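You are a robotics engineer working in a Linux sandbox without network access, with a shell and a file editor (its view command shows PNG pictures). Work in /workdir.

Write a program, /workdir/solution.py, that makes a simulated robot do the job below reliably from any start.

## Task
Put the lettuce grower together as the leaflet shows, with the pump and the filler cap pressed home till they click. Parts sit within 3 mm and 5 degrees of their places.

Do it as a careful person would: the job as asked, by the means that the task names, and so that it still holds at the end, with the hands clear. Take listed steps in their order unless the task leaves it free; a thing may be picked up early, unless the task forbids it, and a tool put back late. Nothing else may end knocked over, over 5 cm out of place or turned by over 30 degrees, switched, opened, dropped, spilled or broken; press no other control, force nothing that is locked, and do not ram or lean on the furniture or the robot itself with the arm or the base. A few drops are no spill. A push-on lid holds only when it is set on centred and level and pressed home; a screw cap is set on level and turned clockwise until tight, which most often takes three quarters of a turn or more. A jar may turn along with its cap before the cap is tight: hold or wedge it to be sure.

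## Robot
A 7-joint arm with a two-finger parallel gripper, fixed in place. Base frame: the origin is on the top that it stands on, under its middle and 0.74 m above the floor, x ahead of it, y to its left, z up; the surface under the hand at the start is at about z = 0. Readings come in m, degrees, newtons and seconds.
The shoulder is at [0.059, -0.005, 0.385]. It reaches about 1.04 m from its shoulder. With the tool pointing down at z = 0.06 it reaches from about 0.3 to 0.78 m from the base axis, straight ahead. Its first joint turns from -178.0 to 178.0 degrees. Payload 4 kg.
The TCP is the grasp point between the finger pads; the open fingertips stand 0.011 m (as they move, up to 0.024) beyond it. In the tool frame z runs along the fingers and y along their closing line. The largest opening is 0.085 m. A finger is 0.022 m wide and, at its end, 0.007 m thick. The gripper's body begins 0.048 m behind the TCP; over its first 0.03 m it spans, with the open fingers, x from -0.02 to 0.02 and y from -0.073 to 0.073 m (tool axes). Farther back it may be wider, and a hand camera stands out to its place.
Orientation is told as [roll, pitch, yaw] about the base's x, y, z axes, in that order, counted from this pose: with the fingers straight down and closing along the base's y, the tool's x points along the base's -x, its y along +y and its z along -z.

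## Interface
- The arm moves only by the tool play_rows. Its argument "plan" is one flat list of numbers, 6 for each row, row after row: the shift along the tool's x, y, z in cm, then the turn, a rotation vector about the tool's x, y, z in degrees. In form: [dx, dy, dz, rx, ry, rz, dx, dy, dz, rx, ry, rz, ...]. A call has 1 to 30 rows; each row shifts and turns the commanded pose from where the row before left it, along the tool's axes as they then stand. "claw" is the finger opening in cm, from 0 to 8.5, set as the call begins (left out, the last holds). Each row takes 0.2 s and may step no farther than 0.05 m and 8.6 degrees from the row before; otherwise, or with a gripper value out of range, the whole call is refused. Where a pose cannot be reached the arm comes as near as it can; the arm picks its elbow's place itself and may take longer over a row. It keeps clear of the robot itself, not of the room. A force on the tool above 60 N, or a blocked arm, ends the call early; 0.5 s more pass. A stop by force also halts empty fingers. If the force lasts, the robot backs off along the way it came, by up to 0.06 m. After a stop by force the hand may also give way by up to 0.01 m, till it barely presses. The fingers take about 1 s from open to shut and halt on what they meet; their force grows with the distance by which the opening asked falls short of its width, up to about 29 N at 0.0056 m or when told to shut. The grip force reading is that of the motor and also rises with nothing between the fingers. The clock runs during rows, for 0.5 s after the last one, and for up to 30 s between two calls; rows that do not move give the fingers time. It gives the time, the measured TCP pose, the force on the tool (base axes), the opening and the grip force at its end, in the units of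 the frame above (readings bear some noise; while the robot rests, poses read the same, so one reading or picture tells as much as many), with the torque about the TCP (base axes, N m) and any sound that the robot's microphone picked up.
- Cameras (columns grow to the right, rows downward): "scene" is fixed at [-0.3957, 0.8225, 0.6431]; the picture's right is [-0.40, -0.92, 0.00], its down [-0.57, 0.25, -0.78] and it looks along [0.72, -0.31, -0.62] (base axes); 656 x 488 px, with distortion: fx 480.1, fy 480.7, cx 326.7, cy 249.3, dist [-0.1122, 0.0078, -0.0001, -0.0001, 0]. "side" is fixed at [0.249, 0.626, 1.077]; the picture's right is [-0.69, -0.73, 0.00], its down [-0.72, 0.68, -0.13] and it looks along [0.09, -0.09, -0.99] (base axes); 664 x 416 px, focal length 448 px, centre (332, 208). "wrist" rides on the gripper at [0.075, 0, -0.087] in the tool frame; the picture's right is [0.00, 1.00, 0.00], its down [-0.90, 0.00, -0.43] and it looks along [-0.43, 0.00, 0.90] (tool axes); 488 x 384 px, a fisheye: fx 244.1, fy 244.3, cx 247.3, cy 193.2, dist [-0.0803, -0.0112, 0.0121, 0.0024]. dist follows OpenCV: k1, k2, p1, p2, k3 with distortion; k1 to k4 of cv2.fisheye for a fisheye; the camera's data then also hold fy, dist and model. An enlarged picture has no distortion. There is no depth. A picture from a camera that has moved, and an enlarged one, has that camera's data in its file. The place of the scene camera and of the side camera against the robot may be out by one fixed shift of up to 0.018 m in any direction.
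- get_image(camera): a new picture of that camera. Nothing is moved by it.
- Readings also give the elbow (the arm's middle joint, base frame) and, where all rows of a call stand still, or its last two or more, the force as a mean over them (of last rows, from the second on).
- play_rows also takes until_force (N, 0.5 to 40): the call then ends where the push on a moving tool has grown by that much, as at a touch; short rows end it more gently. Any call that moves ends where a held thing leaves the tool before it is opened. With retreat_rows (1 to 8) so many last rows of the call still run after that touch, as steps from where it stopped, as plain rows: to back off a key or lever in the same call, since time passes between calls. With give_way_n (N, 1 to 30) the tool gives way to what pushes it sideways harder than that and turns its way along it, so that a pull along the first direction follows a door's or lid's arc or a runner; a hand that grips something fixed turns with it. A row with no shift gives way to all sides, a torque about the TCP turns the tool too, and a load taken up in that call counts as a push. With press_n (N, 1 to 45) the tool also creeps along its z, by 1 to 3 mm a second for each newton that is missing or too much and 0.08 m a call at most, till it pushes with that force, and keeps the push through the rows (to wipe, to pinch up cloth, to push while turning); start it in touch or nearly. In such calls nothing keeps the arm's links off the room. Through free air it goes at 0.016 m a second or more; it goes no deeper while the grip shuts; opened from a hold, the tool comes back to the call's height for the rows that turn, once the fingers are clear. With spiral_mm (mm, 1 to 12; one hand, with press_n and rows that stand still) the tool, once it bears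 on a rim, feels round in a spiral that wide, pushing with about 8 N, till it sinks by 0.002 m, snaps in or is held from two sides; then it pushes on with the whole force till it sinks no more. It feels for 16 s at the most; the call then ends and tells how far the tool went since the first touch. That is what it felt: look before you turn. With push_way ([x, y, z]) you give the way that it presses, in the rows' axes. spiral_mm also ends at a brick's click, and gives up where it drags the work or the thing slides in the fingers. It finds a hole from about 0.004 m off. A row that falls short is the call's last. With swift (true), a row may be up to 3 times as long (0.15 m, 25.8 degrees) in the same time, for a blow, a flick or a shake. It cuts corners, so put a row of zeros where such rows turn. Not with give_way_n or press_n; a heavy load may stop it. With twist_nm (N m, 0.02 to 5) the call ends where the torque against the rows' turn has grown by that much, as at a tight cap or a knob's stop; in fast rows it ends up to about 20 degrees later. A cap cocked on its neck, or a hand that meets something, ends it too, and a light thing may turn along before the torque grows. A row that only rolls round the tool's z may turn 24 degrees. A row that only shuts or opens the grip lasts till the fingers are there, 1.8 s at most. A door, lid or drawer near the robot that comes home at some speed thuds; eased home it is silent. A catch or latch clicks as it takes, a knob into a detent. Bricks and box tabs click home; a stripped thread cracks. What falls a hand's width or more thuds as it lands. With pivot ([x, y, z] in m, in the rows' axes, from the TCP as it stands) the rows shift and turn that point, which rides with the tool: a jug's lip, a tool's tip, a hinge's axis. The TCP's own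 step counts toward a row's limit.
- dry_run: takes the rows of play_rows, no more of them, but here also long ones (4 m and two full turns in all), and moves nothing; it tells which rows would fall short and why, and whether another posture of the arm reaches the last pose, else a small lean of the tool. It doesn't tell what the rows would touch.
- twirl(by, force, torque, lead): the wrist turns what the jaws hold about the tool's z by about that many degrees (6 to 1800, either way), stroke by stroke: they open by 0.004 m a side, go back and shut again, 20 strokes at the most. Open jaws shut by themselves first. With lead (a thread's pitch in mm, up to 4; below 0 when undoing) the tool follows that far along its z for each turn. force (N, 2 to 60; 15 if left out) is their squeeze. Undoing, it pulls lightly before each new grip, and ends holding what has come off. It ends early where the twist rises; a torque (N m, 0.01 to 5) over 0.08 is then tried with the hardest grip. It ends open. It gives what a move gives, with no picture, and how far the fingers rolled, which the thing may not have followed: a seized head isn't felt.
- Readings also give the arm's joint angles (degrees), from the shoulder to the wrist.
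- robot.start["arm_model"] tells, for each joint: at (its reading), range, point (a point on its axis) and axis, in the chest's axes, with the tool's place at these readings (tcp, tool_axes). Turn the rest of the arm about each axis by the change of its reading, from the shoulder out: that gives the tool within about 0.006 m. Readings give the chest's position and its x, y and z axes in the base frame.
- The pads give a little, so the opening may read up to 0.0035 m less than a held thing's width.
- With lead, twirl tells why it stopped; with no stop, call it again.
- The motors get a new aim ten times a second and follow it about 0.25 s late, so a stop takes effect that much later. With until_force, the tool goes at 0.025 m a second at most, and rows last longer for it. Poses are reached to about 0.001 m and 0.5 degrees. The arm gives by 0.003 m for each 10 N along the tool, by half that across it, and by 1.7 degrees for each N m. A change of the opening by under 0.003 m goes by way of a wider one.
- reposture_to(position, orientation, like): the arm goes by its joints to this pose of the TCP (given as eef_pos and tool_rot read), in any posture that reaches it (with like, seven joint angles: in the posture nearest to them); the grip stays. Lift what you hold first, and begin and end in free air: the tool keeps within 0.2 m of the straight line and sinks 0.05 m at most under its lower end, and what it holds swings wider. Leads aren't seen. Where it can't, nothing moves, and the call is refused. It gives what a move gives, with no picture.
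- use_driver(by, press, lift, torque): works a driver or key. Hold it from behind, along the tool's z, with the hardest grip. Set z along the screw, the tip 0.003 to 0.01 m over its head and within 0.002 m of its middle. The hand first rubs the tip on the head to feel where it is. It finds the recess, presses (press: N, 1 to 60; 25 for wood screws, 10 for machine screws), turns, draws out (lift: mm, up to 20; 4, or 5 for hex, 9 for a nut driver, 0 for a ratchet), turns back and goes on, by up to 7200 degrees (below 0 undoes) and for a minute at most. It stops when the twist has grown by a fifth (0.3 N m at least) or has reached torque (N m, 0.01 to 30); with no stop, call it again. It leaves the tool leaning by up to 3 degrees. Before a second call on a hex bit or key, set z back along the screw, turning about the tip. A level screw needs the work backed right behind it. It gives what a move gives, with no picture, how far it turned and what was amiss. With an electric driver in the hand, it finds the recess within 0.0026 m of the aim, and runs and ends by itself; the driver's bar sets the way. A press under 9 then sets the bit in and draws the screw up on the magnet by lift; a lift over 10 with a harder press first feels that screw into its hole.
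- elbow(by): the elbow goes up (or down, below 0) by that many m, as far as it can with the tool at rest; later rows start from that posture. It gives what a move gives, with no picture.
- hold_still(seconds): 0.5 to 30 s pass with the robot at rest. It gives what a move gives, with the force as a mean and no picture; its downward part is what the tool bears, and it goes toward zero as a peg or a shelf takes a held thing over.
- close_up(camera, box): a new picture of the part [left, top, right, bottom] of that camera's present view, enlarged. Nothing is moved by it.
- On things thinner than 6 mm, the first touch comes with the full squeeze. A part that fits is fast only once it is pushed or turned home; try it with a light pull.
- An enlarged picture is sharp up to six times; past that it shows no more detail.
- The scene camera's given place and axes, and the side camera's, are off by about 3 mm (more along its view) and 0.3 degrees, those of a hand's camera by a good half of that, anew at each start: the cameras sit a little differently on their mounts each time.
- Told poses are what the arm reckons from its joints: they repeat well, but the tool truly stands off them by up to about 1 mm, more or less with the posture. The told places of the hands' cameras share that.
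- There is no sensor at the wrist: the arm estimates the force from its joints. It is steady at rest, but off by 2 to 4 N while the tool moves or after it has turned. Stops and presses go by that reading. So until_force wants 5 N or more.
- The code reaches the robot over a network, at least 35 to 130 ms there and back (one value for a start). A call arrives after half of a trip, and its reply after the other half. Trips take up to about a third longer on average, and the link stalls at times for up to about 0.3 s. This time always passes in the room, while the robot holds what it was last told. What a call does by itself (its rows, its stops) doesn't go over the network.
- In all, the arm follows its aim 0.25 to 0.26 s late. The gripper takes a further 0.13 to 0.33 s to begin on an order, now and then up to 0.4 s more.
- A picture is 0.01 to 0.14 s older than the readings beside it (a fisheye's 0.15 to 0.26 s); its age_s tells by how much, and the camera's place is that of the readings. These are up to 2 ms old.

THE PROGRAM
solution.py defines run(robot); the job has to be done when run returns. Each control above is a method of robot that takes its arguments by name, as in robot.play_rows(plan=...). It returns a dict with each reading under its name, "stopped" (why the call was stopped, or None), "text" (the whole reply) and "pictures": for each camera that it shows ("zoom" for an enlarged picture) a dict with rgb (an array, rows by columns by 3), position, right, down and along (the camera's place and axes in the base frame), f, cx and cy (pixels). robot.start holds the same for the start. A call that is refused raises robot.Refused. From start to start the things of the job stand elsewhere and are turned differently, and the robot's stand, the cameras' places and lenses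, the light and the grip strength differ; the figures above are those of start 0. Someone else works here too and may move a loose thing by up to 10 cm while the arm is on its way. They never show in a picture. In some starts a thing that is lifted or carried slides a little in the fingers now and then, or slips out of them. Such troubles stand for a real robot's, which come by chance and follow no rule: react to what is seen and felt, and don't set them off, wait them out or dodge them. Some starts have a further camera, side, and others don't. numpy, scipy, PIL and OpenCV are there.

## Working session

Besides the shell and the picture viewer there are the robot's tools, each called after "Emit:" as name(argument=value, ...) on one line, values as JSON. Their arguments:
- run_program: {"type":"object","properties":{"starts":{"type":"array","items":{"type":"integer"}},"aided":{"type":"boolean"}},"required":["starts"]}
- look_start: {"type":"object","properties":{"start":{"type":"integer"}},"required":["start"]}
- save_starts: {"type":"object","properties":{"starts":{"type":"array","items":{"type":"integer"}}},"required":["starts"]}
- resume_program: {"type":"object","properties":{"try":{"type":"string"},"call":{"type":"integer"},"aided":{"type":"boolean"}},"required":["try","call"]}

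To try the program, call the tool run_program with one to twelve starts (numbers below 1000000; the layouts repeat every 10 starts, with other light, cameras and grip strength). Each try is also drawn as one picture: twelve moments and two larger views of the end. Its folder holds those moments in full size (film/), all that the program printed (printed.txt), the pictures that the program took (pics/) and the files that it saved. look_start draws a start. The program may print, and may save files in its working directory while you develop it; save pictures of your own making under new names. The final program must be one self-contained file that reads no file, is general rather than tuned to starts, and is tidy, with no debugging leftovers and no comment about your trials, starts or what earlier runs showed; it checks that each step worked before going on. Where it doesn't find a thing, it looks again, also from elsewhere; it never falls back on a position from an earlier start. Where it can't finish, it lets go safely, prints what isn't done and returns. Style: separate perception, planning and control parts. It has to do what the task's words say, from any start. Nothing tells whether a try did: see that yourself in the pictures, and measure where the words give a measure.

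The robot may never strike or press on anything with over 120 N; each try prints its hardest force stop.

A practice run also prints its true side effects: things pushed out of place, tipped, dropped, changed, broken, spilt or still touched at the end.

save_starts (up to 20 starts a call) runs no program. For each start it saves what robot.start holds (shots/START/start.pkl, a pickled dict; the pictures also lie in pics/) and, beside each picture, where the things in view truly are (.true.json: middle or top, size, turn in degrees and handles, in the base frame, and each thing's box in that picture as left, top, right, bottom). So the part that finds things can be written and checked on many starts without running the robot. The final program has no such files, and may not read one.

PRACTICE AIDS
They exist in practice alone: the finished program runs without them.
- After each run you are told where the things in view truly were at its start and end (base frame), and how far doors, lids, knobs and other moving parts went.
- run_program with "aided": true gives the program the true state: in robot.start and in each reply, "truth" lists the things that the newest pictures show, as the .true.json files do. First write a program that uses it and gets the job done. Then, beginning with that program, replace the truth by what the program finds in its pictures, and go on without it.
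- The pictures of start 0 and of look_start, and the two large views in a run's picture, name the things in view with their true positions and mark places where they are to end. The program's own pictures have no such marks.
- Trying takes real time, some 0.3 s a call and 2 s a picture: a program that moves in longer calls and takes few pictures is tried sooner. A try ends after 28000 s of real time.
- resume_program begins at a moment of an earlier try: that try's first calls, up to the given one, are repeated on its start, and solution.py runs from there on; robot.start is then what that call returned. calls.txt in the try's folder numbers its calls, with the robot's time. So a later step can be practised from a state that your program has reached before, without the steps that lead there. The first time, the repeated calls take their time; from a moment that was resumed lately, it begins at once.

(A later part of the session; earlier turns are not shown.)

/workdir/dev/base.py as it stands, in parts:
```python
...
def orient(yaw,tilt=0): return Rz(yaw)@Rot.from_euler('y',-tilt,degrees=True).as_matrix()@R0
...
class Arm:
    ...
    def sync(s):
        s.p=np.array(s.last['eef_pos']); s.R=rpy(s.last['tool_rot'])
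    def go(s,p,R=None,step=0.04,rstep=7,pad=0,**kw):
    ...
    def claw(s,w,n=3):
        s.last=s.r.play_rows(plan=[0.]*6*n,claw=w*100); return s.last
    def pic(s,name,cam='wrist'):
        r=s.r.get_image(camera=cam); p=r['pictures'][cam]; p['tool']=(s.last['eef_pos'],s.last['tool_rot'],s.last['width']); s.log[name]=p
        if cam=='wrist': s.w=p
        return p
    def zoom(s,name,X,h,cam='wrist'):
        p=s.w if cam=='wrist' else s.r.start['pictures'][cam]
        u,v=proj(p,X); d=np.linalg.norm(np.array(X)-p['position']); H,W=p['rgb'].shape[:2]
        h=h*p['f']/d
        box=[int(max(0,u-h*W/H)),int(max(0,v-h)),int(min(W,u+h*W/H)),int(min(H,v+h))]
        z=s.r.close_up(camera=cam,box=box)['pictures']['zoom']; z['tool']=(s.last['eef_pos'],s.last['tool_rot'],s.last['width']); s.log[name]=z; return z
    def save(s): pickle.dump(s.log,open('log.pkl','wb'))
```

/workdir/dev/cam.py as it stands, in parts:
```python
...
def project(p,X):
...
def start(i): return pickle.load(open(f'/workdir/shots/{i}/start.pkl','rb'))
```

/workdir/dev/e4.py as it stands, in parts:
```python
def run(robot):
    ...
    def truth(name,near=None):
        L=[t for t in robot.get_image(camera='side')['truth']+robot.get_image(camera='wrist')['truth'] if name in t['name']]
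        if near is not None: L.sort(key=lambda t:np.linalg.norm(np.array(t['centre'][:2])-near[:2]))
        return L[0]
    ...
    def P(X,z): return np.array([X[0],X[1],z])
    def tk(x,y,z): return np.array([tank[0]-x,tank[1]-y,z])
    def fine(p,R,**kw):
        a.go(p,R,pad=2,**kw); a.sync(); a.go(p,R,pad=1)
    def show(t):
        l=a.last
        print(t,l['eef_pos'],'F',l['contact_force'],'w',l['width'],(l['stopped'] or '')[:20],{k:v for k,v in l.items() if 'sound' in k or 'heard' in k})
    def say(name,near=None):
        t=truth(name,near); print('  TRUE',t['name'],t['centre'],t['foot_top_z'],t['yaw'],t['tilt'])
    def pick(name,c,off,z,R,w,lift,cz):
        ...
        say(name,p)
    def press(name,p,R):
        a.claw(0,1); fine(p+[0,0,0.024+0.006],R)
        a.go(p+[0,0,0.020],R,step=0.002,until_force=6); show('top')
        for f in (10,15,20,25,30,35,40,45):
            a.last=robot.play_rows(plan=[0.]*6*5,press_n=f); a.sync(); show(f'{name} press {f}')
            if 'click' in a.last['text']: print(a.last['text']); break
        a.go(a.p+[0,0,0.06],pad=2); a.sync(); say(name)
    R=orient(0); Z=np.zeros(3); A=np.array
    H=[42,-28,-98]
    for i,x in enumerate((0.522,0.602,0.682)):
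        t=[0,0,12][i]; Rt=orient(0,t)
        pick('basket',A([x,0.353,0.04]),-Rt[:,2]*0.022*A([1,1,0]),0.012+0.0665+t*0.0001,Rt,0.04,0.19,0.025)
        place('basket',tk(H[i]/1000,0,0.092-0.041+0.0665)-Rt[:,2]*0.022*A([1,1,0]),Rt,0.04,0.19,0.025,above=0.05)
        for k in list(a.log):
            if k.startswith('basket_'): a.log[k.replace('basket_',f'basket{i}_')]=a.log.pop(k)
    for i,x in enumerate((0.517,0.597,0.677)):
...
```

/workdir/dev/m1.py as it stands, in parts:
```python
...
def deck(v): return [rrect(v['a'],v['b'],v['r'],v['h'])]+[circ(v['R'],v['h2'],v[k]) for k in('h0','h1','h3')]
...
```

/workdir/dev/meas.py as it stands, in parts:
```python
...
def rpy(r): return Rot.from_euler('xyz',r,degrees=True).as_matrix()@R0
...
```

```bash
cd /workdir
python3 - <<'EOF'
s=open('/workdir/dev/e4.py').read()
i=s.index("    R=orient(0); Z=np.zeros(3); A=np.array")
s=s[:i]
s+='''    A=np.array; R=orient(0,45)
    a.go(P(a.p,0.3)); a.claw(0.05)
    X=A([0.687,0.553,0.232-0.025]); g=X-R[:,2]*0.008
    a.go(g-R[:,2]*0.12,R); fine(g-R[:,2]*0.06,R); a.pic('post_pre'); a.zoom('post_prez',X,0.04)
    a.go(g,R,step=0.02,pad=2); a.claw(0,1); show('post grip'); print(a.last['joint angles']); a.pic('post_grip'); a.zoom('post_gripz',X,0.04)
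    a.go(g+[0,0,0.05],R,step=0.01,pad=2); show('up'); a.pic('post_up'); a.zoom('post_upz',X+[0,0,0.05-0.195],0.04); say('post')
    off=g-A([0.687,0.553,0.012])
    a.go(g+[-0.1,0,0.15],R); show('up'); print(a.last['joint angles'])
    S=tk(0,0.075,0.083)
    a.go(S+off+[0,0,0.08],R); fine(S+off+[0,0,0.01],R); print(a.last['joint angles']); say('post')
    a.pic('post_held'); a.zoom('post_heldz',S,0.03);a.zoom('post_heldt',a.p,0.04)
    a.zoom('post_scene',S,0.04,'scene');a.zoom('post_side',S,0.04,'side')
    a.go(S+off-[0,0,0.03],R,step=0.002,until_force=8); show('post touch'); say('post')
    if not a.last['stopped']: a.go(S+off-[0,0,0.075],R,step=0.002,until_force=8); show('post touch'); say('post')
    a.claw(0.04,2); a.go(a.p-R[:,2]*0.07,R,pad=2); say('post'); a.pic('post_done')
    top=A(truth('post')['centre'])+[0,0,0.11]
    a.go(a.p+[0,0,0.08],R)
    a.go(top+[0,0.04,0.10],orient(0))
    for y in (90,-90):
        fine(top+[0,0.04,0.08],orient(y)); a.pic(f'top{y}'); a.zoom(f'top{y}z',top,0.03)
    a.go(A([0.1,0.5,0.35]),orient(0))
    h=A([-0.062,0.453,0.024]); R=orient(0)
    pick('hood',h,A([-0.0305+0.038,0,0]),0.012+0.003+0.0227,R,0.034,0.2,0.015)
    a.go(a.p+[0,0,0.008],step=0.004); a.go(a.p+[0,0.03,0],step=0.02); a.go(a.p+[0,0,0.1]);a.go(P(a.p,0.36),pad=2); say('hood'); a.pic('hood_up'); show('hood')
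    R=orient(-90); p=top+[0,0.037,0.0257-0.021]
    a.go(P(p,0.36),R); fine(p+[0,0,0.035],R); say('hood'); a.pic('hood_held'); a.zoom('hood_heldz',top,0.04); a.zoom('hood_scene',top,0.04,'scene')
    a.go(p-[0,0,0.005],R,step=0.002,until_force=8); show('hood touch'); say('hood'); say('post')
    a.claw(0.05,2); a.go(a.p+[0,0,0.06],step=0.02,pad=2); say('hood');say('post'); a.pic('hood_done')
    a.save()
'''
open('/workdir/dev/e5.py','w').write(s)
EOF
cat dev/base.py dev/kin.py dev/e5.py > solution.py
```

```text
(no output)
```

Emit:
resume_program(try="008_start0", call=243, aided=true)

```text
start 0: the program crashed; ended at 241 s after 25 calls; force stops 0; side effects: lg post is still touched; picture: runs/009_start0/film.png
truly, at the start (base frame, m): grow deck middle [0.088, 0.448, 0.027], turned -90.0 degrees; net basket middle [0.522, 0.353, 0.04], turned -180.0 degrees; seed pod middle [0.517, 0.443, 0.043], turned -180.0 degrees; clear dome middle [0.402, 0.553, 0.031], turned -180.0 degrees; net basket middle [0.602, 0.353, 0.04], turned -180.0 degrees; seed pod middle [0.597, 0.443, 0.043], turned -180.0 degrees; clear dome middle [0.487, 0.553, 0.031], turned -180.0 degrees; net basket middle [0.682, 0.353, 0.04], turned -180.0 degrees; seed pod middle [0.677, 0.443, 0.043], turned -180.0 degrees; clear dome middle [0.572, 0.553, 0.031], turned -180.0 degrees; lamp post middle [0.687, 0.553, 0.122], turned -180.0 degrees; lamp hood middle [-0.062, 0.453, 0.024], turned -90.0 degrees; water pump middle [0.217, 0.548, 0.036], turned -180.0 degrees; filler cap middle [0.297, 0.548, 0.02], turned -180.0 degrees; grower leaflet middle [0.371, 0.114, 0.133], turned -169.0 degrees; grower tank middle [0.322, 0.395, 0.051], turned -180.0 degrees
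truly, at the end (base frame, m): grow deck middle [0.322, 0.41, 0.097], turned 180.0 degrees; net basket middle [0.279, 0.41, 0.082], turned 180.0 degrees; seed pod middle [0.278, 0.409, 0.089], turned -180.0 degrees; clear dome middle [0.402, 0.553, 0.031], turned -180.0 degrees; net basket middle [0.349, 0.409, 0.082], turned -157.0 degrees; seed pod middle [0.348, 0.41, 0.089], turned -106.0 degrees; clear dome middle [0.487, 0.553, 0.031], turned -180.0 degrees; net basket middle [0.42, 0.409, 0.082], turned 180.0 degrees; seed pod middle [0.677, 0.443, 0.043], turned -180.0 degrees; clear dome middle [0.572, 0.553, 0.031], turned -180.0 degrees; lamp post middle [0.319, 0.335, 0.191], turned 180.0 degrees; lamp hood middle [-0.062, 0.453, 0.024], turned -90.0 degrees; filler cap middle [0.217, 0.41, 0.102], turned -180.0 degrees; grower tank middle [0.322, 0.396, 0.051], turned 180.0 degrees; grower leaflet middle [0.371, 0.114, 0.133], turned -169.0 degrees; grower board middle [0.312, 0.453, 0.019], turned -180.0 degrees
post grip [0.6813, 0.5525, 0.2122] F [-0.1, 0.1, -2.6] w 0.0161  {}
[51.5, 68.3, -7.5, 42.9, 56.2, 52.3, 97.8]
up [0.6812, 0.553, 0.2621] F [-0.4, 0.3, -2.6] w 0.0161  {}
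  TRUE lamp post [0.684, 0.553, 0.15] [0.04, 0.261] 180.0 5
up [0.5808, 0.5531, 0.3617] F [0.4, 1.2, -2.3] w 0.0161  {}
[57.6, 50.9, -9.4, 52.8, 53.6, 63.3, 98.1]
[74.6, 23.2, -11.5, 123.0, 67.1, 55.2, 43.6]
  TRUE lamp post [0.319, 0.335, 0.191] [0.08, 0.301] 180.0 6
Traceback (most recent call last):
  File "solution.py", line 139, in run
    a.zoom('post_scene',S,0.04,'scene');a.zoom('post_side',S,0.04,'side')
    ~~~~~~^^^^^^^^^^^^^^^^^^^^^^^^^^^^^
  File "solution.py", line 49, in zoom
    p=s.w if cam=='wrist' else s.r.start['pictures'][cam]
                               ~~~~~~~~~~~~~~~~~~~~~^^^^^
KeyError: 'scene'
```

```bash
cd /workdir; tail -3 runs/008_start0/calls.txt; tail -27 runs/009_start0/calls.txt | tr '\n' ';'; ls runs/009_start0/pics/*.png | xargs -n1 basename | tr '\n' ' '; python3 -c "
import cv2,glob,numpy as np
F=[f for f in sorted(glob.glob('runs/009_start0/pics/*.png')) if 'side' not in f and 'scene' not in f]
T=[cv2.resize(cv2.copyMakeBorder(im:=cv2.imread(f),0,488-im.shape[0],0,0,0),(360,360),interpolation=cv2.INTER_AREA) for f in F][-12:]
T+=[T[0]*0]*(-len(T)%4)
cv2.imwrite('v.png',np.vstack([np.hstack(T[i:i+4]) for i in range(0,len(T),4)]))"
```

```text
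356 320.5 s close_up
357 320.5 s get_image
358 320.6 s get_image
242 220.9 s get_image;243 221.0 s get_image;244 222.3 s play_rows;245 224.1 s play_rows;246 226.4 s play_rows;247 227.7 s play_rows;248 228.7 s play_rows;249 228.7 s get_image;250 228.8 s close_up;251 230.4 s play_rows;252 231.9 s play_rows;253 232.0 s get_image;254 232.0 s close_up;255 234.2 s play_rows;256 234.3 s get_image;257 234.3 s close_up;258 234.5 s get_image;259 234.5 s get_image;260 236.1 s play_rows;261 238.4 s play_rows;262 239.8 s play_rows;263 240.7 s play_rows;264 240.8 s get_image;265 240.8 s get_image;266 240.9 s get_image;267 241.0 s close_up;268 241.0 s close_up;276_wrist.png 283_wrist.png 284_zoom.png 287_wrist.png 288_zoom.png 290_wrist.png 291_zoom.png 292_side.png 293_wrist.png 299_side.png 300_wrist.png 301_wrist.png 302_zoom.png 303_zoom.png 
```

View /workdir/v.png

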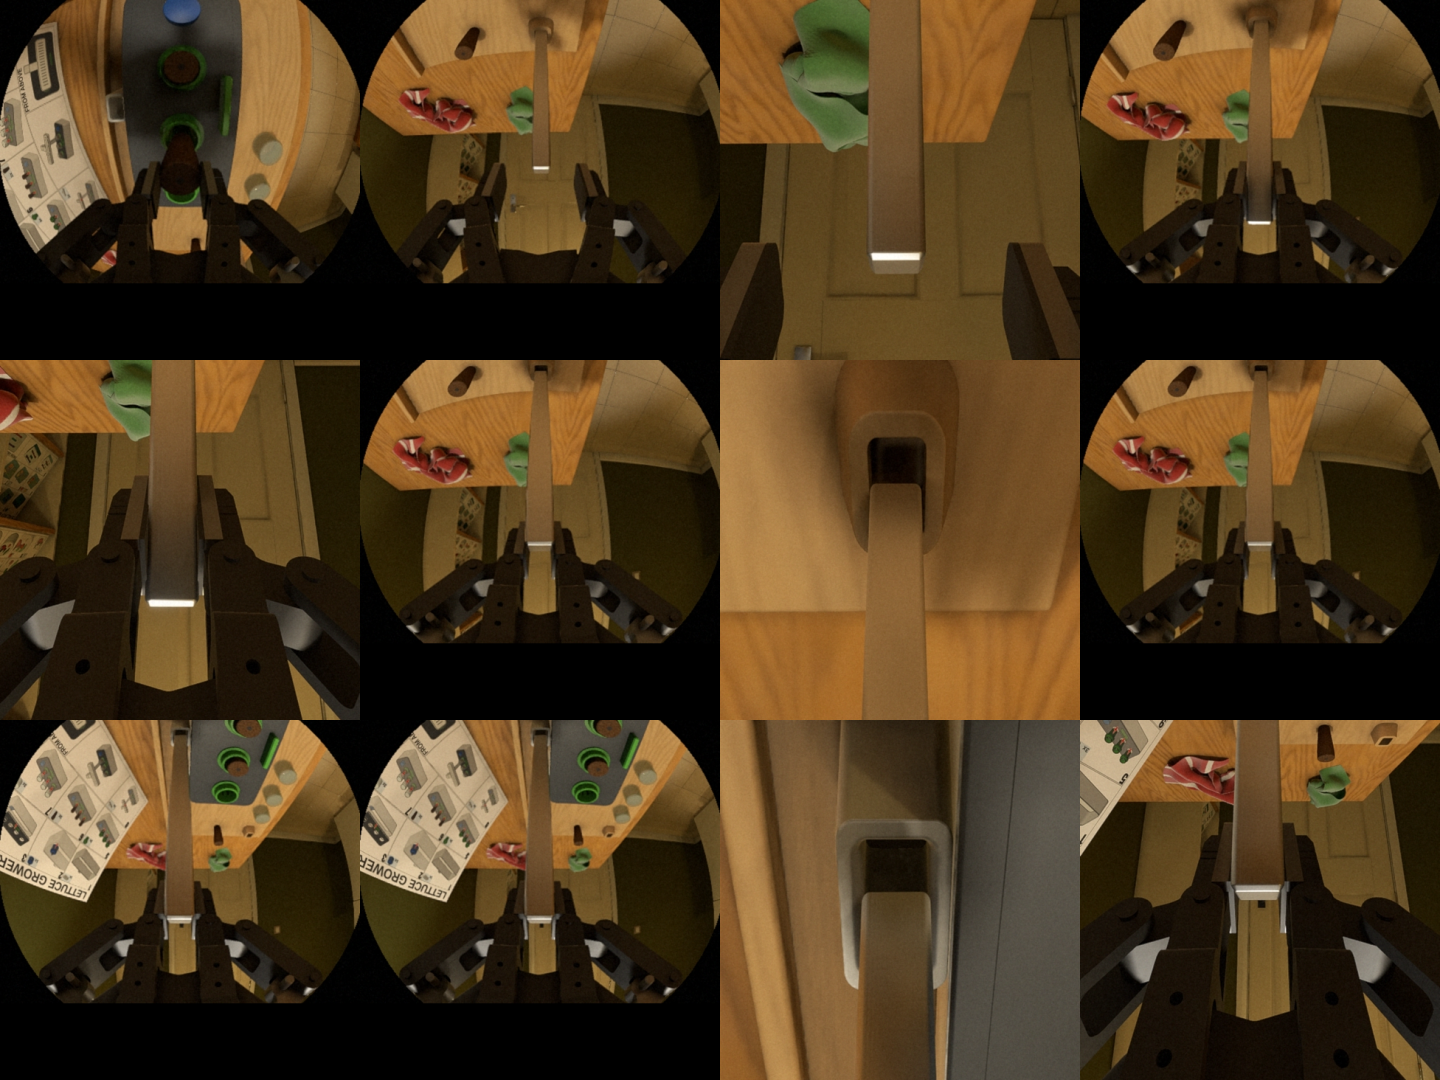

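```bash
cd /workdir
python3 - <<'EOF'
s=open('/workdir/dev/e5.py').read()
s=s.replace("0.232-0.025","0.232-0.06").replace("    a.zoom('post_scene',S,0.04,'scene');a.zoom('post_side',S,0.04,'side')\n","").replace("; a.zoom('hood_scene',top,0.04,'scene')","")
s=s.replace("    a.go(g+[0,0,0.05],R,step=0.01,pad=2);","    for i in range(1,6): a.go(g+[0,0,0.006*i],R,step=0.003,pad=2); show('lift'); say('post')\n    a.go(g+[0,0,0.05],R,step=0.01,pad=2);").replace("0.05-0.195","0.05-0.16")
open('/workdir/dev/e5.py','w').write(s)
EOF
cat dev/base.py dev/kin.py dev/e5.py > solution.py
```

```text
(no output)
```

Emit:
resume_program(try="008_start0", call=358, aided=true)

```text
start 0: the program ran to its end; ended at 406 s after 102 calls; force stops 0; side effects: none; picture: runs/010_start0/film.png
truly, at the start (base frame, m): grow deck middle [0.088, 0.448, 0.027], turned -90.0 degrees; net basket middle [0.522, 0.353, 0.04], turned -180.0 degrees; seed pod middle [0.517, 0.443, 0.043], turned -180.0 degrees; clear dome middle [0.402, 0.553, 0.031], turned -180.0 degrees; net basket middle [0.602, 0.353, 0.04], turned -180.0 degrees; seed pod middle [0.597, 0.443, 0.043], turned -180.0 degrees; clear dome middle [0.487, 0.553, 0.031], turned -180.0 degrees; net basket middle [0.682, 0.353, 0.04], turned -180.0 degrees; seed pod middle [0.677, 0.443, 0.043], turned -180.0 degrees; clear dome middle [0.572, 0.553, 0.031], turned -180.0 degrees; lamp post middle [0.687, 0.553, 0.122], turned -180.0 degrees; lamp hood middle [-0.062, 0.453, 0.024], turned -90.0 degrees; water pump middle [0.217, 0.548, 0.036], turned -180.0 degrees; filler cap middle [0.297, 0.548, 0.02], turned -180.0 degrees; grower leaflet middle [0.371, 0.114, 0.133], turned -169.0 degrees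; grower tank middle [0.322, 0.395, 0.051], turned -180.0 degrees
truly, at the end (base frame, m): grow deck middle [0.322, 0.41, 0.097], turned 180.0 degrees; net basket middle [0.28, 0.409, 0.082], turned 180.0 degrees; seed pod middle [0.278, 0.409, 0.089], turned 180.0 degrees; clear dome middle [0.28, 0.409, 0.116], turned -180.0 degrees; net basket middle [0.35, 0.41, 0.082], turned -175.0 degrees; seed pod middle [0.349, 0.41, 0.089], turned 180.0 degrees; clear dome middle [0.35, 0.409, 0.116], turned -180.0 degrees; net basket middle [0.42, 0.409, 0.082], turned -180.0 degrees; seed pod middle [0.42, 0.409, 0.089], turned 180.0 degrees; clear dome middle [0.42, 0.409, 0.116], turned -180.0 degrees; lamp post middle [0.322, 0.335, 0.142], turned 180.0 degrees; lamp hood middle [0.322, 0.38, 0.242], turned 180.0 degrees; filler cap middle [0.217, 0.41, 0.102], turned -180.0 degrees; grower tank middle [0.322, 0.396, 0.051], turned 180.0 degrees; grower board middle [0.312, 0.453, 0.019], turned -180.0 degrees; grower leaflet middle [0.371, 0.114, 0.133], turned -169.0 degrees
post grip [0.6811, 0.5531, 0.1791] F [0.8, -0.3, -1.1] w 0.0161  {}
[51.6, 71.0, -7.3, 42.8, 57.7, 50.8, 95.2]
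lift [0.6808, 0.553, 0.1834] F [1.4, -0.3, -3.8] w 0.0161  {}
  TRUE lamp post [0.687, 0.553, 0.126] [0.016, 0.237] 180.0 0
lift [0.6809, 0.5533, 0.1888] F [1.3, 0.1, -3.6] w 0.0161  {}
  TRUE lamp post [0.687, 0.553, 0.132] [0.022, 0.242] 180.0 0
lift [0.6809, 0.5529, 0.1956] F [0.0, -0.5, -3.5] w 0.0161  {}
  TRUE lamp post [0.687, 0.553, 0.138] [0.028, 0.248] 180.0 0
lift [0.6808, 0.5531, 0.2014] F [0.5, -0.6, -3.9] w 0.0161  {}
  TRUE lamp post [0.687, 0.553, 0.144] [0.034, 0.254] 180.0 0
lift [0.6811, 0.5528, 0.2068] F [0.1, -0.4, -4.3] w 0.0161  {}
  TRUE lamp post [0.687, 0.553, 0.15] [0.04, 0.26] 180.0 0
up [0.6807, 0.5532, 0.2273] F [1.1, 0.2, -3.5] w 0.0161  {}
  TRUE lamp post [0.687, 0.553, 0.17] [0.06, 0.28] 180.0 0
up [0.5801, 0.5533, 0.3272] F [0.1, 0.4, -3.0] w 0.0161  {}
[57.7, 52.6, -9.0, 55.6, 55.3, 60.5, 94.2]
[77.8, 28.0, -7.4, 125.1, 72.0, 51.6, 35.9]
  TRUE lamp post [0.322, 0.335, 0.201] [0.091, 0.311] 180.0 0
post touch [0.3167, 0.334, 0.2197] F [-0.6, -1.2, 0.5] w 0.0161  {}
  TRUE lamp post [0.322, 0.334, 0.163] [0.053, 0.273] -180.0 0
post touch [0.3168, 0.3341, 0.1993] F [0.7, -0.7, 0.6] w 0.0161 stopped in row 14: t {}
  TRUE lamp post [0.322, 0.334, 0.142] [0.032, 0.252] -180.0 0
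  TRUE lamp post [0.322, 0.334, 0.142] [0.032, 0.252] 180.0 0
hood grip [-0.0549, 0.4532, 0.0376] F [0.0, 0.8, 0.7] w 0.0339  {}
  TRUE lamp hood [-0.061, 0.483, 0.347] [0.334, 0.359] -90.0 0
hood [-0.0541, 0.4833, 0.3602] F [0.9, -0.5, 0.2] w 0.0339  {}
  TRUE lamp hood [0.322, 0.378, 0.278] [0.266, 0.29] -180.0 0
hood touch [0.3222, 0.3709, 0.2574] F [-1.1, 0.8, -1.1] w 0.0339 stopped in row 20: t {}
  TRUE lamp hood [0.322, 0.378, 0.244] [0.231, 0.256] -180.0 0
  TRUE lamp post [0.322, 0.334, 0.142] [0.032, 0.252] 180.0 0
  TRUE lamp hood [0.322, 0.38, 0.242] [0.226, 0.259] 180.0 4
  TRUE lamp post [0.322, 0.335, 0.142] [0.032, 0.252] 180.0 1
```

```bash
cd /workdir
tail -2 runs/010_start0/calls.txt; ls runs/010_start0/film; python3 -c "
import cv2
im=cv2.imread('runs/010_start0/film.png');print(im.shape)
cv2.imwrite('v.png',im[-int(im.shape[0]*0.45):])"
python3 - <<'EOF'
s=open('/workdir/dev/e5.py').read()
i=s.index("    A=np.array; R=orient(0,45)")
s=s[:i]+'''    A=np.array; R=a.R
    a.go(a.p+[0,0,0.02]); a.claw(0,1); say('hood'); say('post')
    a.log['s0']=robot.get_image(camera='scene')['pictures']['scene']
    robot.start['pictures']['scene']=a.log['s0']
    a.zoom('scene0',[0.322,0.35,0.24],0.05,'scene')
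    p=A([0.322,0.335,0.258])
    fine(p+[0,0,0.035],R); a.go(p+[0,0,0.018],R,step=0.002,until_force=6); show('top')
    for f in (10,20,30,40):
        a.last=robot.play_rows(plan=[0.]*6*5,press_n=f); a.sync(); show(f'press {f}'); say('hood'); say('post')
    a.go(a.p+[0,0,0.06],pad=2); a.sync(); say('hood'); say('post')
    a.zoom('scene1',[0.322,0.35,0.24],0.05,'scene')
    a.save()
'''
open('/workdir/dev/e6.py','w').write(s)
EOF
cat dev/base.py dev/kin.py dev/e6.py > solution.py
```

```text
459 406.3 s get_image
460 406.4 s get_image
00_221s.png
01_234s.png
02_252s.png
03_267s.png
04_281s.png
05_297s.png
06_313s.png
07_330s.png
08_348s.png
09_367s.png
10_387s.png
11_406s.png
(1000, 1280, 3)
```

View /workdir/v.png

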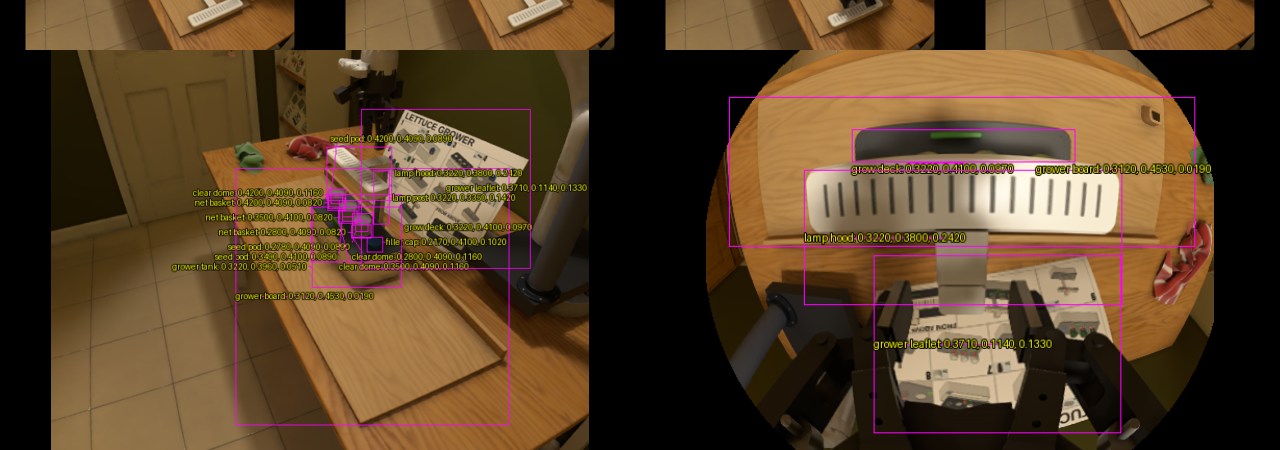

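Emit:
resume_program(try="010_start0", call=460, aided=true)

```text
start 0: the program ran to its end; ended at 423 s after 37 calls; force stops 0; side effects: none; picture: runs/011_start0/film.png
truly, at the start (base frame, m): grow deck middle [0.088, 0.448, 0.027], turned -90.0 degrees; net basket middle [0.522, 0.353, 0.04], turned -180.0 degrees; seed pod middle [0.517, 0.443, 0.043], turned -180.0 degrees; clear dome middle [0.402, 0.553, 0.031], turned -180.0 degrees; net basket middle [0.602, 0.353, 0.04], turned -180.0 degrees; seed pod middle [0.597, 0.443, 0.043], turned -180.0 degrees; clear dome middle [0.487, 0.553, 0.031], turned -180.0 degrees; net basket middle [0.682, 0.353, 0.04], turned -180.0 degrees; seed pod middle [0.677, 0.443, 0.043], turned -180.0 degrees; clear dome middle [0.572, 0.553, 0.031], turned -180.0 degrees; lamp post middle [0.687, 0.553, 0.122], turned -180.0 degrees; lamp hood middle [-0.062, 0.453, 0.024], turned -90.0 degrees; water pump middle [0.217, 0.548, 0.036], turned -180.0 degrees; filler cap middle [0.297, 0.548, 0.02], turned -180.0 degrees; grower leaflet middle [0.371, 0.114, 0.133], turned -169.0 degrees; grower tank middle [0.322, 0.395, 0.051], turned -180.0 degrees
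truly, at the end (base frame, m): grow deck middle [0.322, 0.41, 0.097], turned 180.0 degrees; net basket middle [0.28, 0.409, 0.082], turned 180.0 degrees; seed pod middle [0.278, 0.409, 0.089], turned 180.0 degrees; clear dome middle [0.28, 0.409, 0.116], turned -180.0 degrees; net basket middle [0.35, 0.41, 0.082], turned -175.0 degrees; seed pod middle [0.349, 0.41, 0.089], turned 180.0 degrees; clear dome middle [0.35, 0.41, 0.116], turned -180.0 degrees; net basket middle [0.42, 0.409, 0.082], turned -180.0 degrees; seed pod middle [0.42, 0.409, 0.089], turned 180.0 degrees; clear dome middle [0.42, 0.409, 0.116], turned -180.0 degrees; lamp post middle [0.322, 0.335, 0.142], turned 180.0 degrees; lamp hood middle [0.323, 0.38, 0.241], turned 180.0 degrees; filler cap middle [0.217, 0.41, 0.102], turned -180.0 degrees; grower tank middle [0.322, 0.396, 0.051], turned 180.0 degrees; grower leaflet middle [0.371, 0.114, 0.133], turned -169.0 degrees; grower board middle [0.312, 0.453, 0.019], turned -180.0 degrees
  TRUE lamp hood [0.322, 0.38, 0.241] [0.225, 0.257] 180.0 4
  TRUE lamp post [0.322, 0.335, 0.142] [0.032, 0.252] 180.0 1
top [0.3225, 0.3348, 0.2806] F [-0.1, 0.1, 1.0] w 0.0 stopped in row 9: th {}
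press 10 [0.323, 0.3345, 0.2795] F [0.2, -1.5, 10.3] w 0.0  {}
  TRUE lamp hood [0.322, 0.381, 0.243] [0.23, 0.256] 180.0 1
  TRUE lamp post [0.322, 0.336, 0.142] [0.032, 0.252] 180.0 1
press 20 [0.324, 0.3351, 0.2794] F [-0.3, -3.0, 19.9] w 0.0  {}
  TRUE lamp hood [0.323, 0.381, 0.243] [0.229, 0.257] 180.0 1
  TRUE lamp post [0.323, 0.336, 0.142] [0.032, 0.252] 180.0 1
press 30 [0.3245, 0.3354, 0.2793] F [-0.8, -4.9, 31.2] w 0.0  {}
  TRUE lamp hood [0.324, 0.382, 0.243] [0.229, 0.257] 180.0 1
  TRUE lamp post [0.323, 0.336, 0.142] [0.032, 0.252] 180.0 1
press 40 [0.3246, 0.3359, 0.2795] F [-1.8, -7.1, 39.2] w 0.0  {}
  TRUE lamp hood [0.324, 0.382, 0.243] [0.228, 0.257] 180.0 1
  TRUE lamp post [0.323, 0.336, 0.142] [0.032, 0.252] 180.0 1
  TRUE lamp hood [0.323, 0.38, 0.241] [0.225, 0.258] 180.0 4
  TRUE lamp post [0.322, 0.335, 0.142] [0.032, 0.252] 180.0 1
```

```bash
cd /workdir
cd dev; cat > col.py <<'EOF'
from cam import *
import json
np.set_printoptions(precision=2,suppress=True,linewidth=200)
def feat(c): c=np.log(np.asarray(c,float)+6); return np.array([c[1]-c[0],c[2]-c[0],c.mean()])
for cam in ['wrist','side']:
  S={}
  for i in range(20):
    p=start(i)['pictures'][cam]
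    A=i%10 in(0,2,9); o=np.array([0,0,0]) if A else np.array([0.05,-0.15,0])
    pts=dict(wood=[(0.35,0.55,.012),(0.45,0.5,.012),(0.56,0.4,.012),(0.25,0.51,.012),(0.17,0.55,.012),(0.63,0.5,.012),(0.35,0.6,.012)],tank=[(0.3,0.408,0.016),(0.36,0.408,0.016)],hood=[(-0.04,0.453,0.036)],deck=[(0.125,0.4,0.022),(0.125,0.5,0.022),(0.088,0.51,0.022)],
      cap=[(0.297,0.548,0.028)],pump=[(0.229,0.548,0.048),(0.205,0.548,0.048)],dome=[(0.402,0.553,0.05),(0.487,0.553,0.05),(0.572,0.553,0.05)],pod=[(0.517,0.443,0.07),(0.597,0.443,0.07)],basket=[(0.522,0.373,0.06),(0.602,0.373,0.06),(0.502,0.353,0.06)],post=[(0.687,0.553,0.232)])
    im=cv2.blur(p['rgb'],(3,3)); F={}
    for k,P in pts.items():
        uv=project(p,np.array(P)+o).round().astype(int)
        ok=[im[v,u] for u,v in uv if 0<=u<im.shape[1] and 0<=v<im.shape[0] and(cam!='wrist' or (v<230 and np.hypot(u-244,v-192)<230))]
        if ok: F[k]=np.median([feat(c) for c in ok],0)
    if 'wood' in F:
        for k in F: S.setdefault(k,[]).append(F[k]-(F['wood'] if k!='wood' else 0))
  print(cam)
  for k,v in S.items(): print(' ',k,len(v),'med',np.median(v,0),'lo',np.percentile(v,10,0),'hi',np.percentile(v,90,0))
EOF
python3 col.py; python3 -c "
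import cv2,numpy as np
I=[cv2.resize(cv2.imread(f'../shots/{i}/pics/000_wrist.png'),None,fx=.56,fy=.56,interpolation=cv2.INTER_AREA) for i in range(20)]
cv2.imwrite('../v.png',np.vstack([np.hstack(I[r*5:r*5+5]) for r in range(4)]))"
```

```text
wrist
  wood 20 med [-0.27 -0.79  4.91] lo [-0.31 -0.85  4.71] hi [-0.21 -0.71  5.05]
  tank 18 med [0.21 0.58 0.47] lo [0.1  0.41 0.02] hi [0.24 0.66 0.56]
  cap 16 med [ 0.51  1.38 -0.31] lo [ 0.41  1.1  -0.37] hi [ 0.62  1.58 -0.02]
  dome 16 med [ 0.2   0.47 -0.  ] lo [ 0.1   0.37 -0.04] hi [0.21 0.49 0.03]
  pod 12 med [-0.08 -0.04 -0.8 ] lo [-0.27 -0.18 -0.93] hi [-0.06  0.01 -0.66]
  basket 13 med [ 0.62  0.08 -0.63] lo [ 0.51 -0.38 -1.3 ] hi [ 0.75  0.3  -0.41]
  deck 10 med [ 0.21  0.62 -0.52] lo [ 0.18  0.51 -0.99] hi [ 0.23  0.65 -0.27]
  pump 14 med [ 0.43  1.22 -0.3 ] lo [ 0.35  1.05 -0.58] hi [ 0.5   1.38 -0.09]
  hood 2 med [0.2  0.55 0.52] lo [0.2  0.55 0.51] hi [0.2  0.55 0.54]
side
  wood 20 med [-0.3  -0.81  4.7 ] lo [-0.32 -0.85  4.61] hi [-0.24 -0.72  4.89]
  tank 20 med [0.22 0.6  0.53] lo [ 0.16  0.41 -0.11] hi [0.24 0.64 0.63]
  hood 20 med [0.21 0.56 0.45] lo [0.19 0.51 0.23] hi [0.22 0.58 0.48]
  deck 20 med [ 0.24  0.66 -0.48] lo [ 0.2   0.55 -0.67] hi [ 0.26  0.69 -0.36]
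  cap 20 med [ 0.43  1.2  -0.07] lo [ 0.4   1.15 -0.31] hi [0.54 1.42 0.04]
  pump 20 med [ 0.37  1.09 -0.22] lo [ 0.25  0.84 -0.72] hi [ 0.46  1.27 -0.08]
  dome 20 med [0.21 0.45 0.02] lo [0.19 0.44 0.  ] hi [0.22 0.54 0.13]
  pod 20 med [-0.12 -0.18 -0.84] lo [-0.15 -0.34 -0.91] hi [-0.08 -0.09 -0.81]
  basket 20 med [ 0.62  0.38 -0.54] lo [ 0.48  0.26 -0.92] hi [ 0.69  0.45 -0.41]
  post 20 med [0.17 0.49 0.34] lo [-0.02 -0.03 -0.08] hi [0.28 0.68 0.73]
```

View /workdir/v.png

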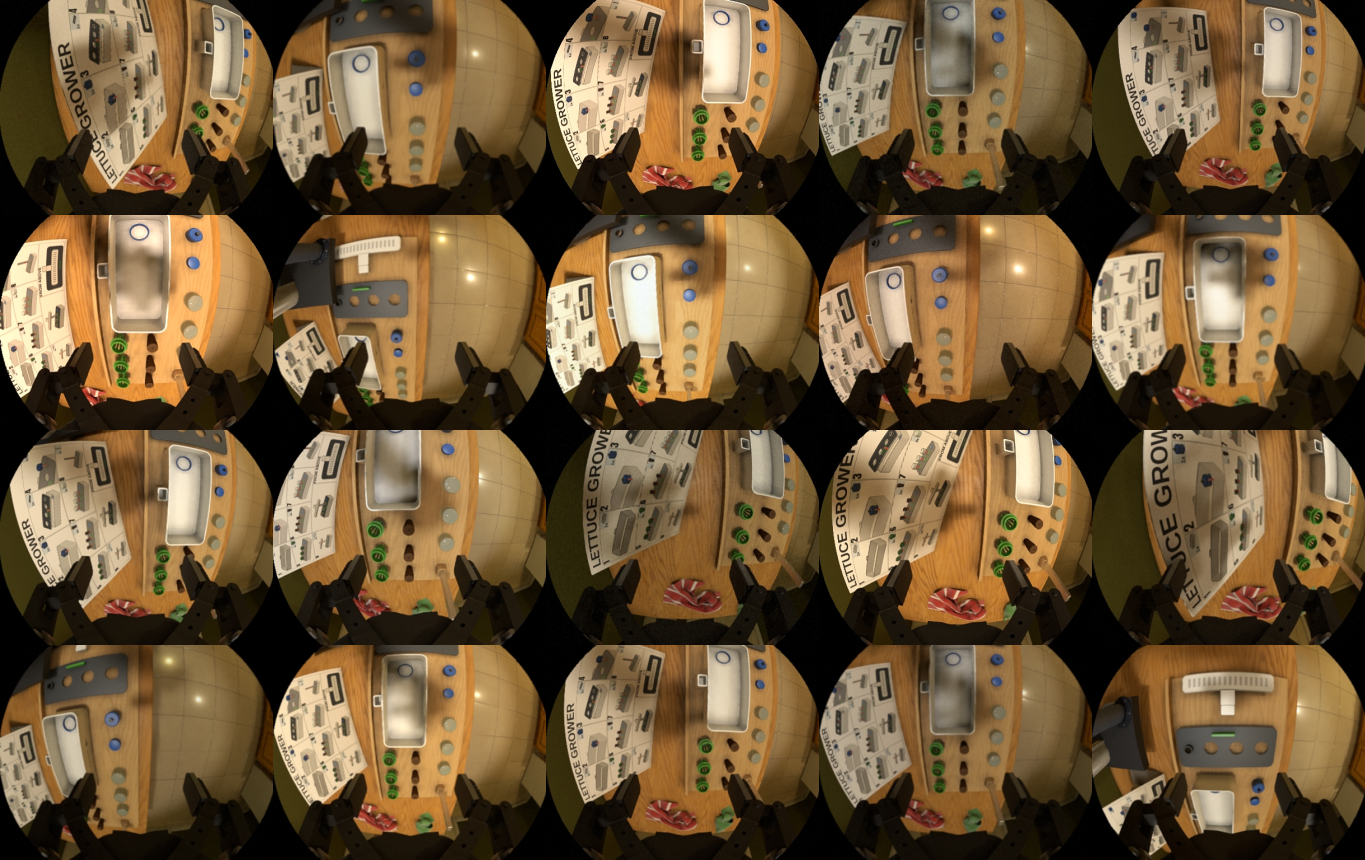

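```bash
cd /workdir
cd dev; cat > tb.py <<'EOF'
from meas import *
def tip(w): return 0.024-0.0572+np.sqrt(0.0572**2-(w/2-0.0046)**2)
def boxes(w):
    h=w/2*1000;t=tip(w)*1000
    B=[]
    for s in(-1,1):
        B+=[(-11,11,s*h,s*(h+7.5),t-38,t),(-14,14,s*(h+2),s*(h+16),t-48,t-20),(-20,20,s*(h+1),s*(h+32),t-72,t-38),(-20,20,s*(h/2),s*(h/2+52),-95,t-62)]
    B+=[(-30,30,-35,35,-100,-70),(-40,40,-43,43,-320,-95),(55,100,-47,47,-125,-85)]
    return np.array(B)/1000
def draw(p,tool,w,sc=1):
    im=np.ascontiguousarray(p['rgb'][...,::-1]); im=np.clip((im/255.)**0.5*255,0,255).astype(np.uint8)
    im=cv2.resize(im,None,fx=sc,fy=sc,interpolation=cv2.INTER_CUBIC)
    R=rpy(tool[1])
    for b in boxes(w):
        C=np.array([[x,y,z] for x in b[:2] for y in b[2:4] for z in b[4:]])@R.T+tool[0]
        for i in range(8):
            for k in(1,2,4):
                if i&k==0:
                    X=np.linspace(C[i],C[i|k],12)
                    if ((X-p['position'])@p['along']).min()>0.02: cv2.polylines(im,[((project(p,X)+.5)*sc).astype(np.int32)],False,(255,0,255),1)
    return im
a=pickle.load(open('../runs/007_start0/log.pkl','rb'));b=pickle.load(open('../runs/005_start0/log.pkl','rb'))
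T=[draw(p,p['tool'],p['tool'][2],1.4)[200:] for p in(a['pump_held'],b['ring0'])]
U=[]
for i in(7,1,9,5):
    s=start(i);p=s['pictures']['scene'];sc=3
    im=draw(p,(np.array(s['eef_pos']),s['tool_rot']),0.085,sc);u,v=(project(p,np.array(s['eef_pos'])+[-0.02,0,0.06])*sc).astype(int)
    im=cv2.copyMakeBorder(im,300,300,300,300,0)[v+60:v+500,u+130:u+471];U.append(im)
U=np.hstack(U);T=np.hstack(T)[:,:U.shape[1]]
cv2.imwrite('../v.png',np.vstack([T,U]))
EOF
python3 tb.py
```

```text
(no output)
```

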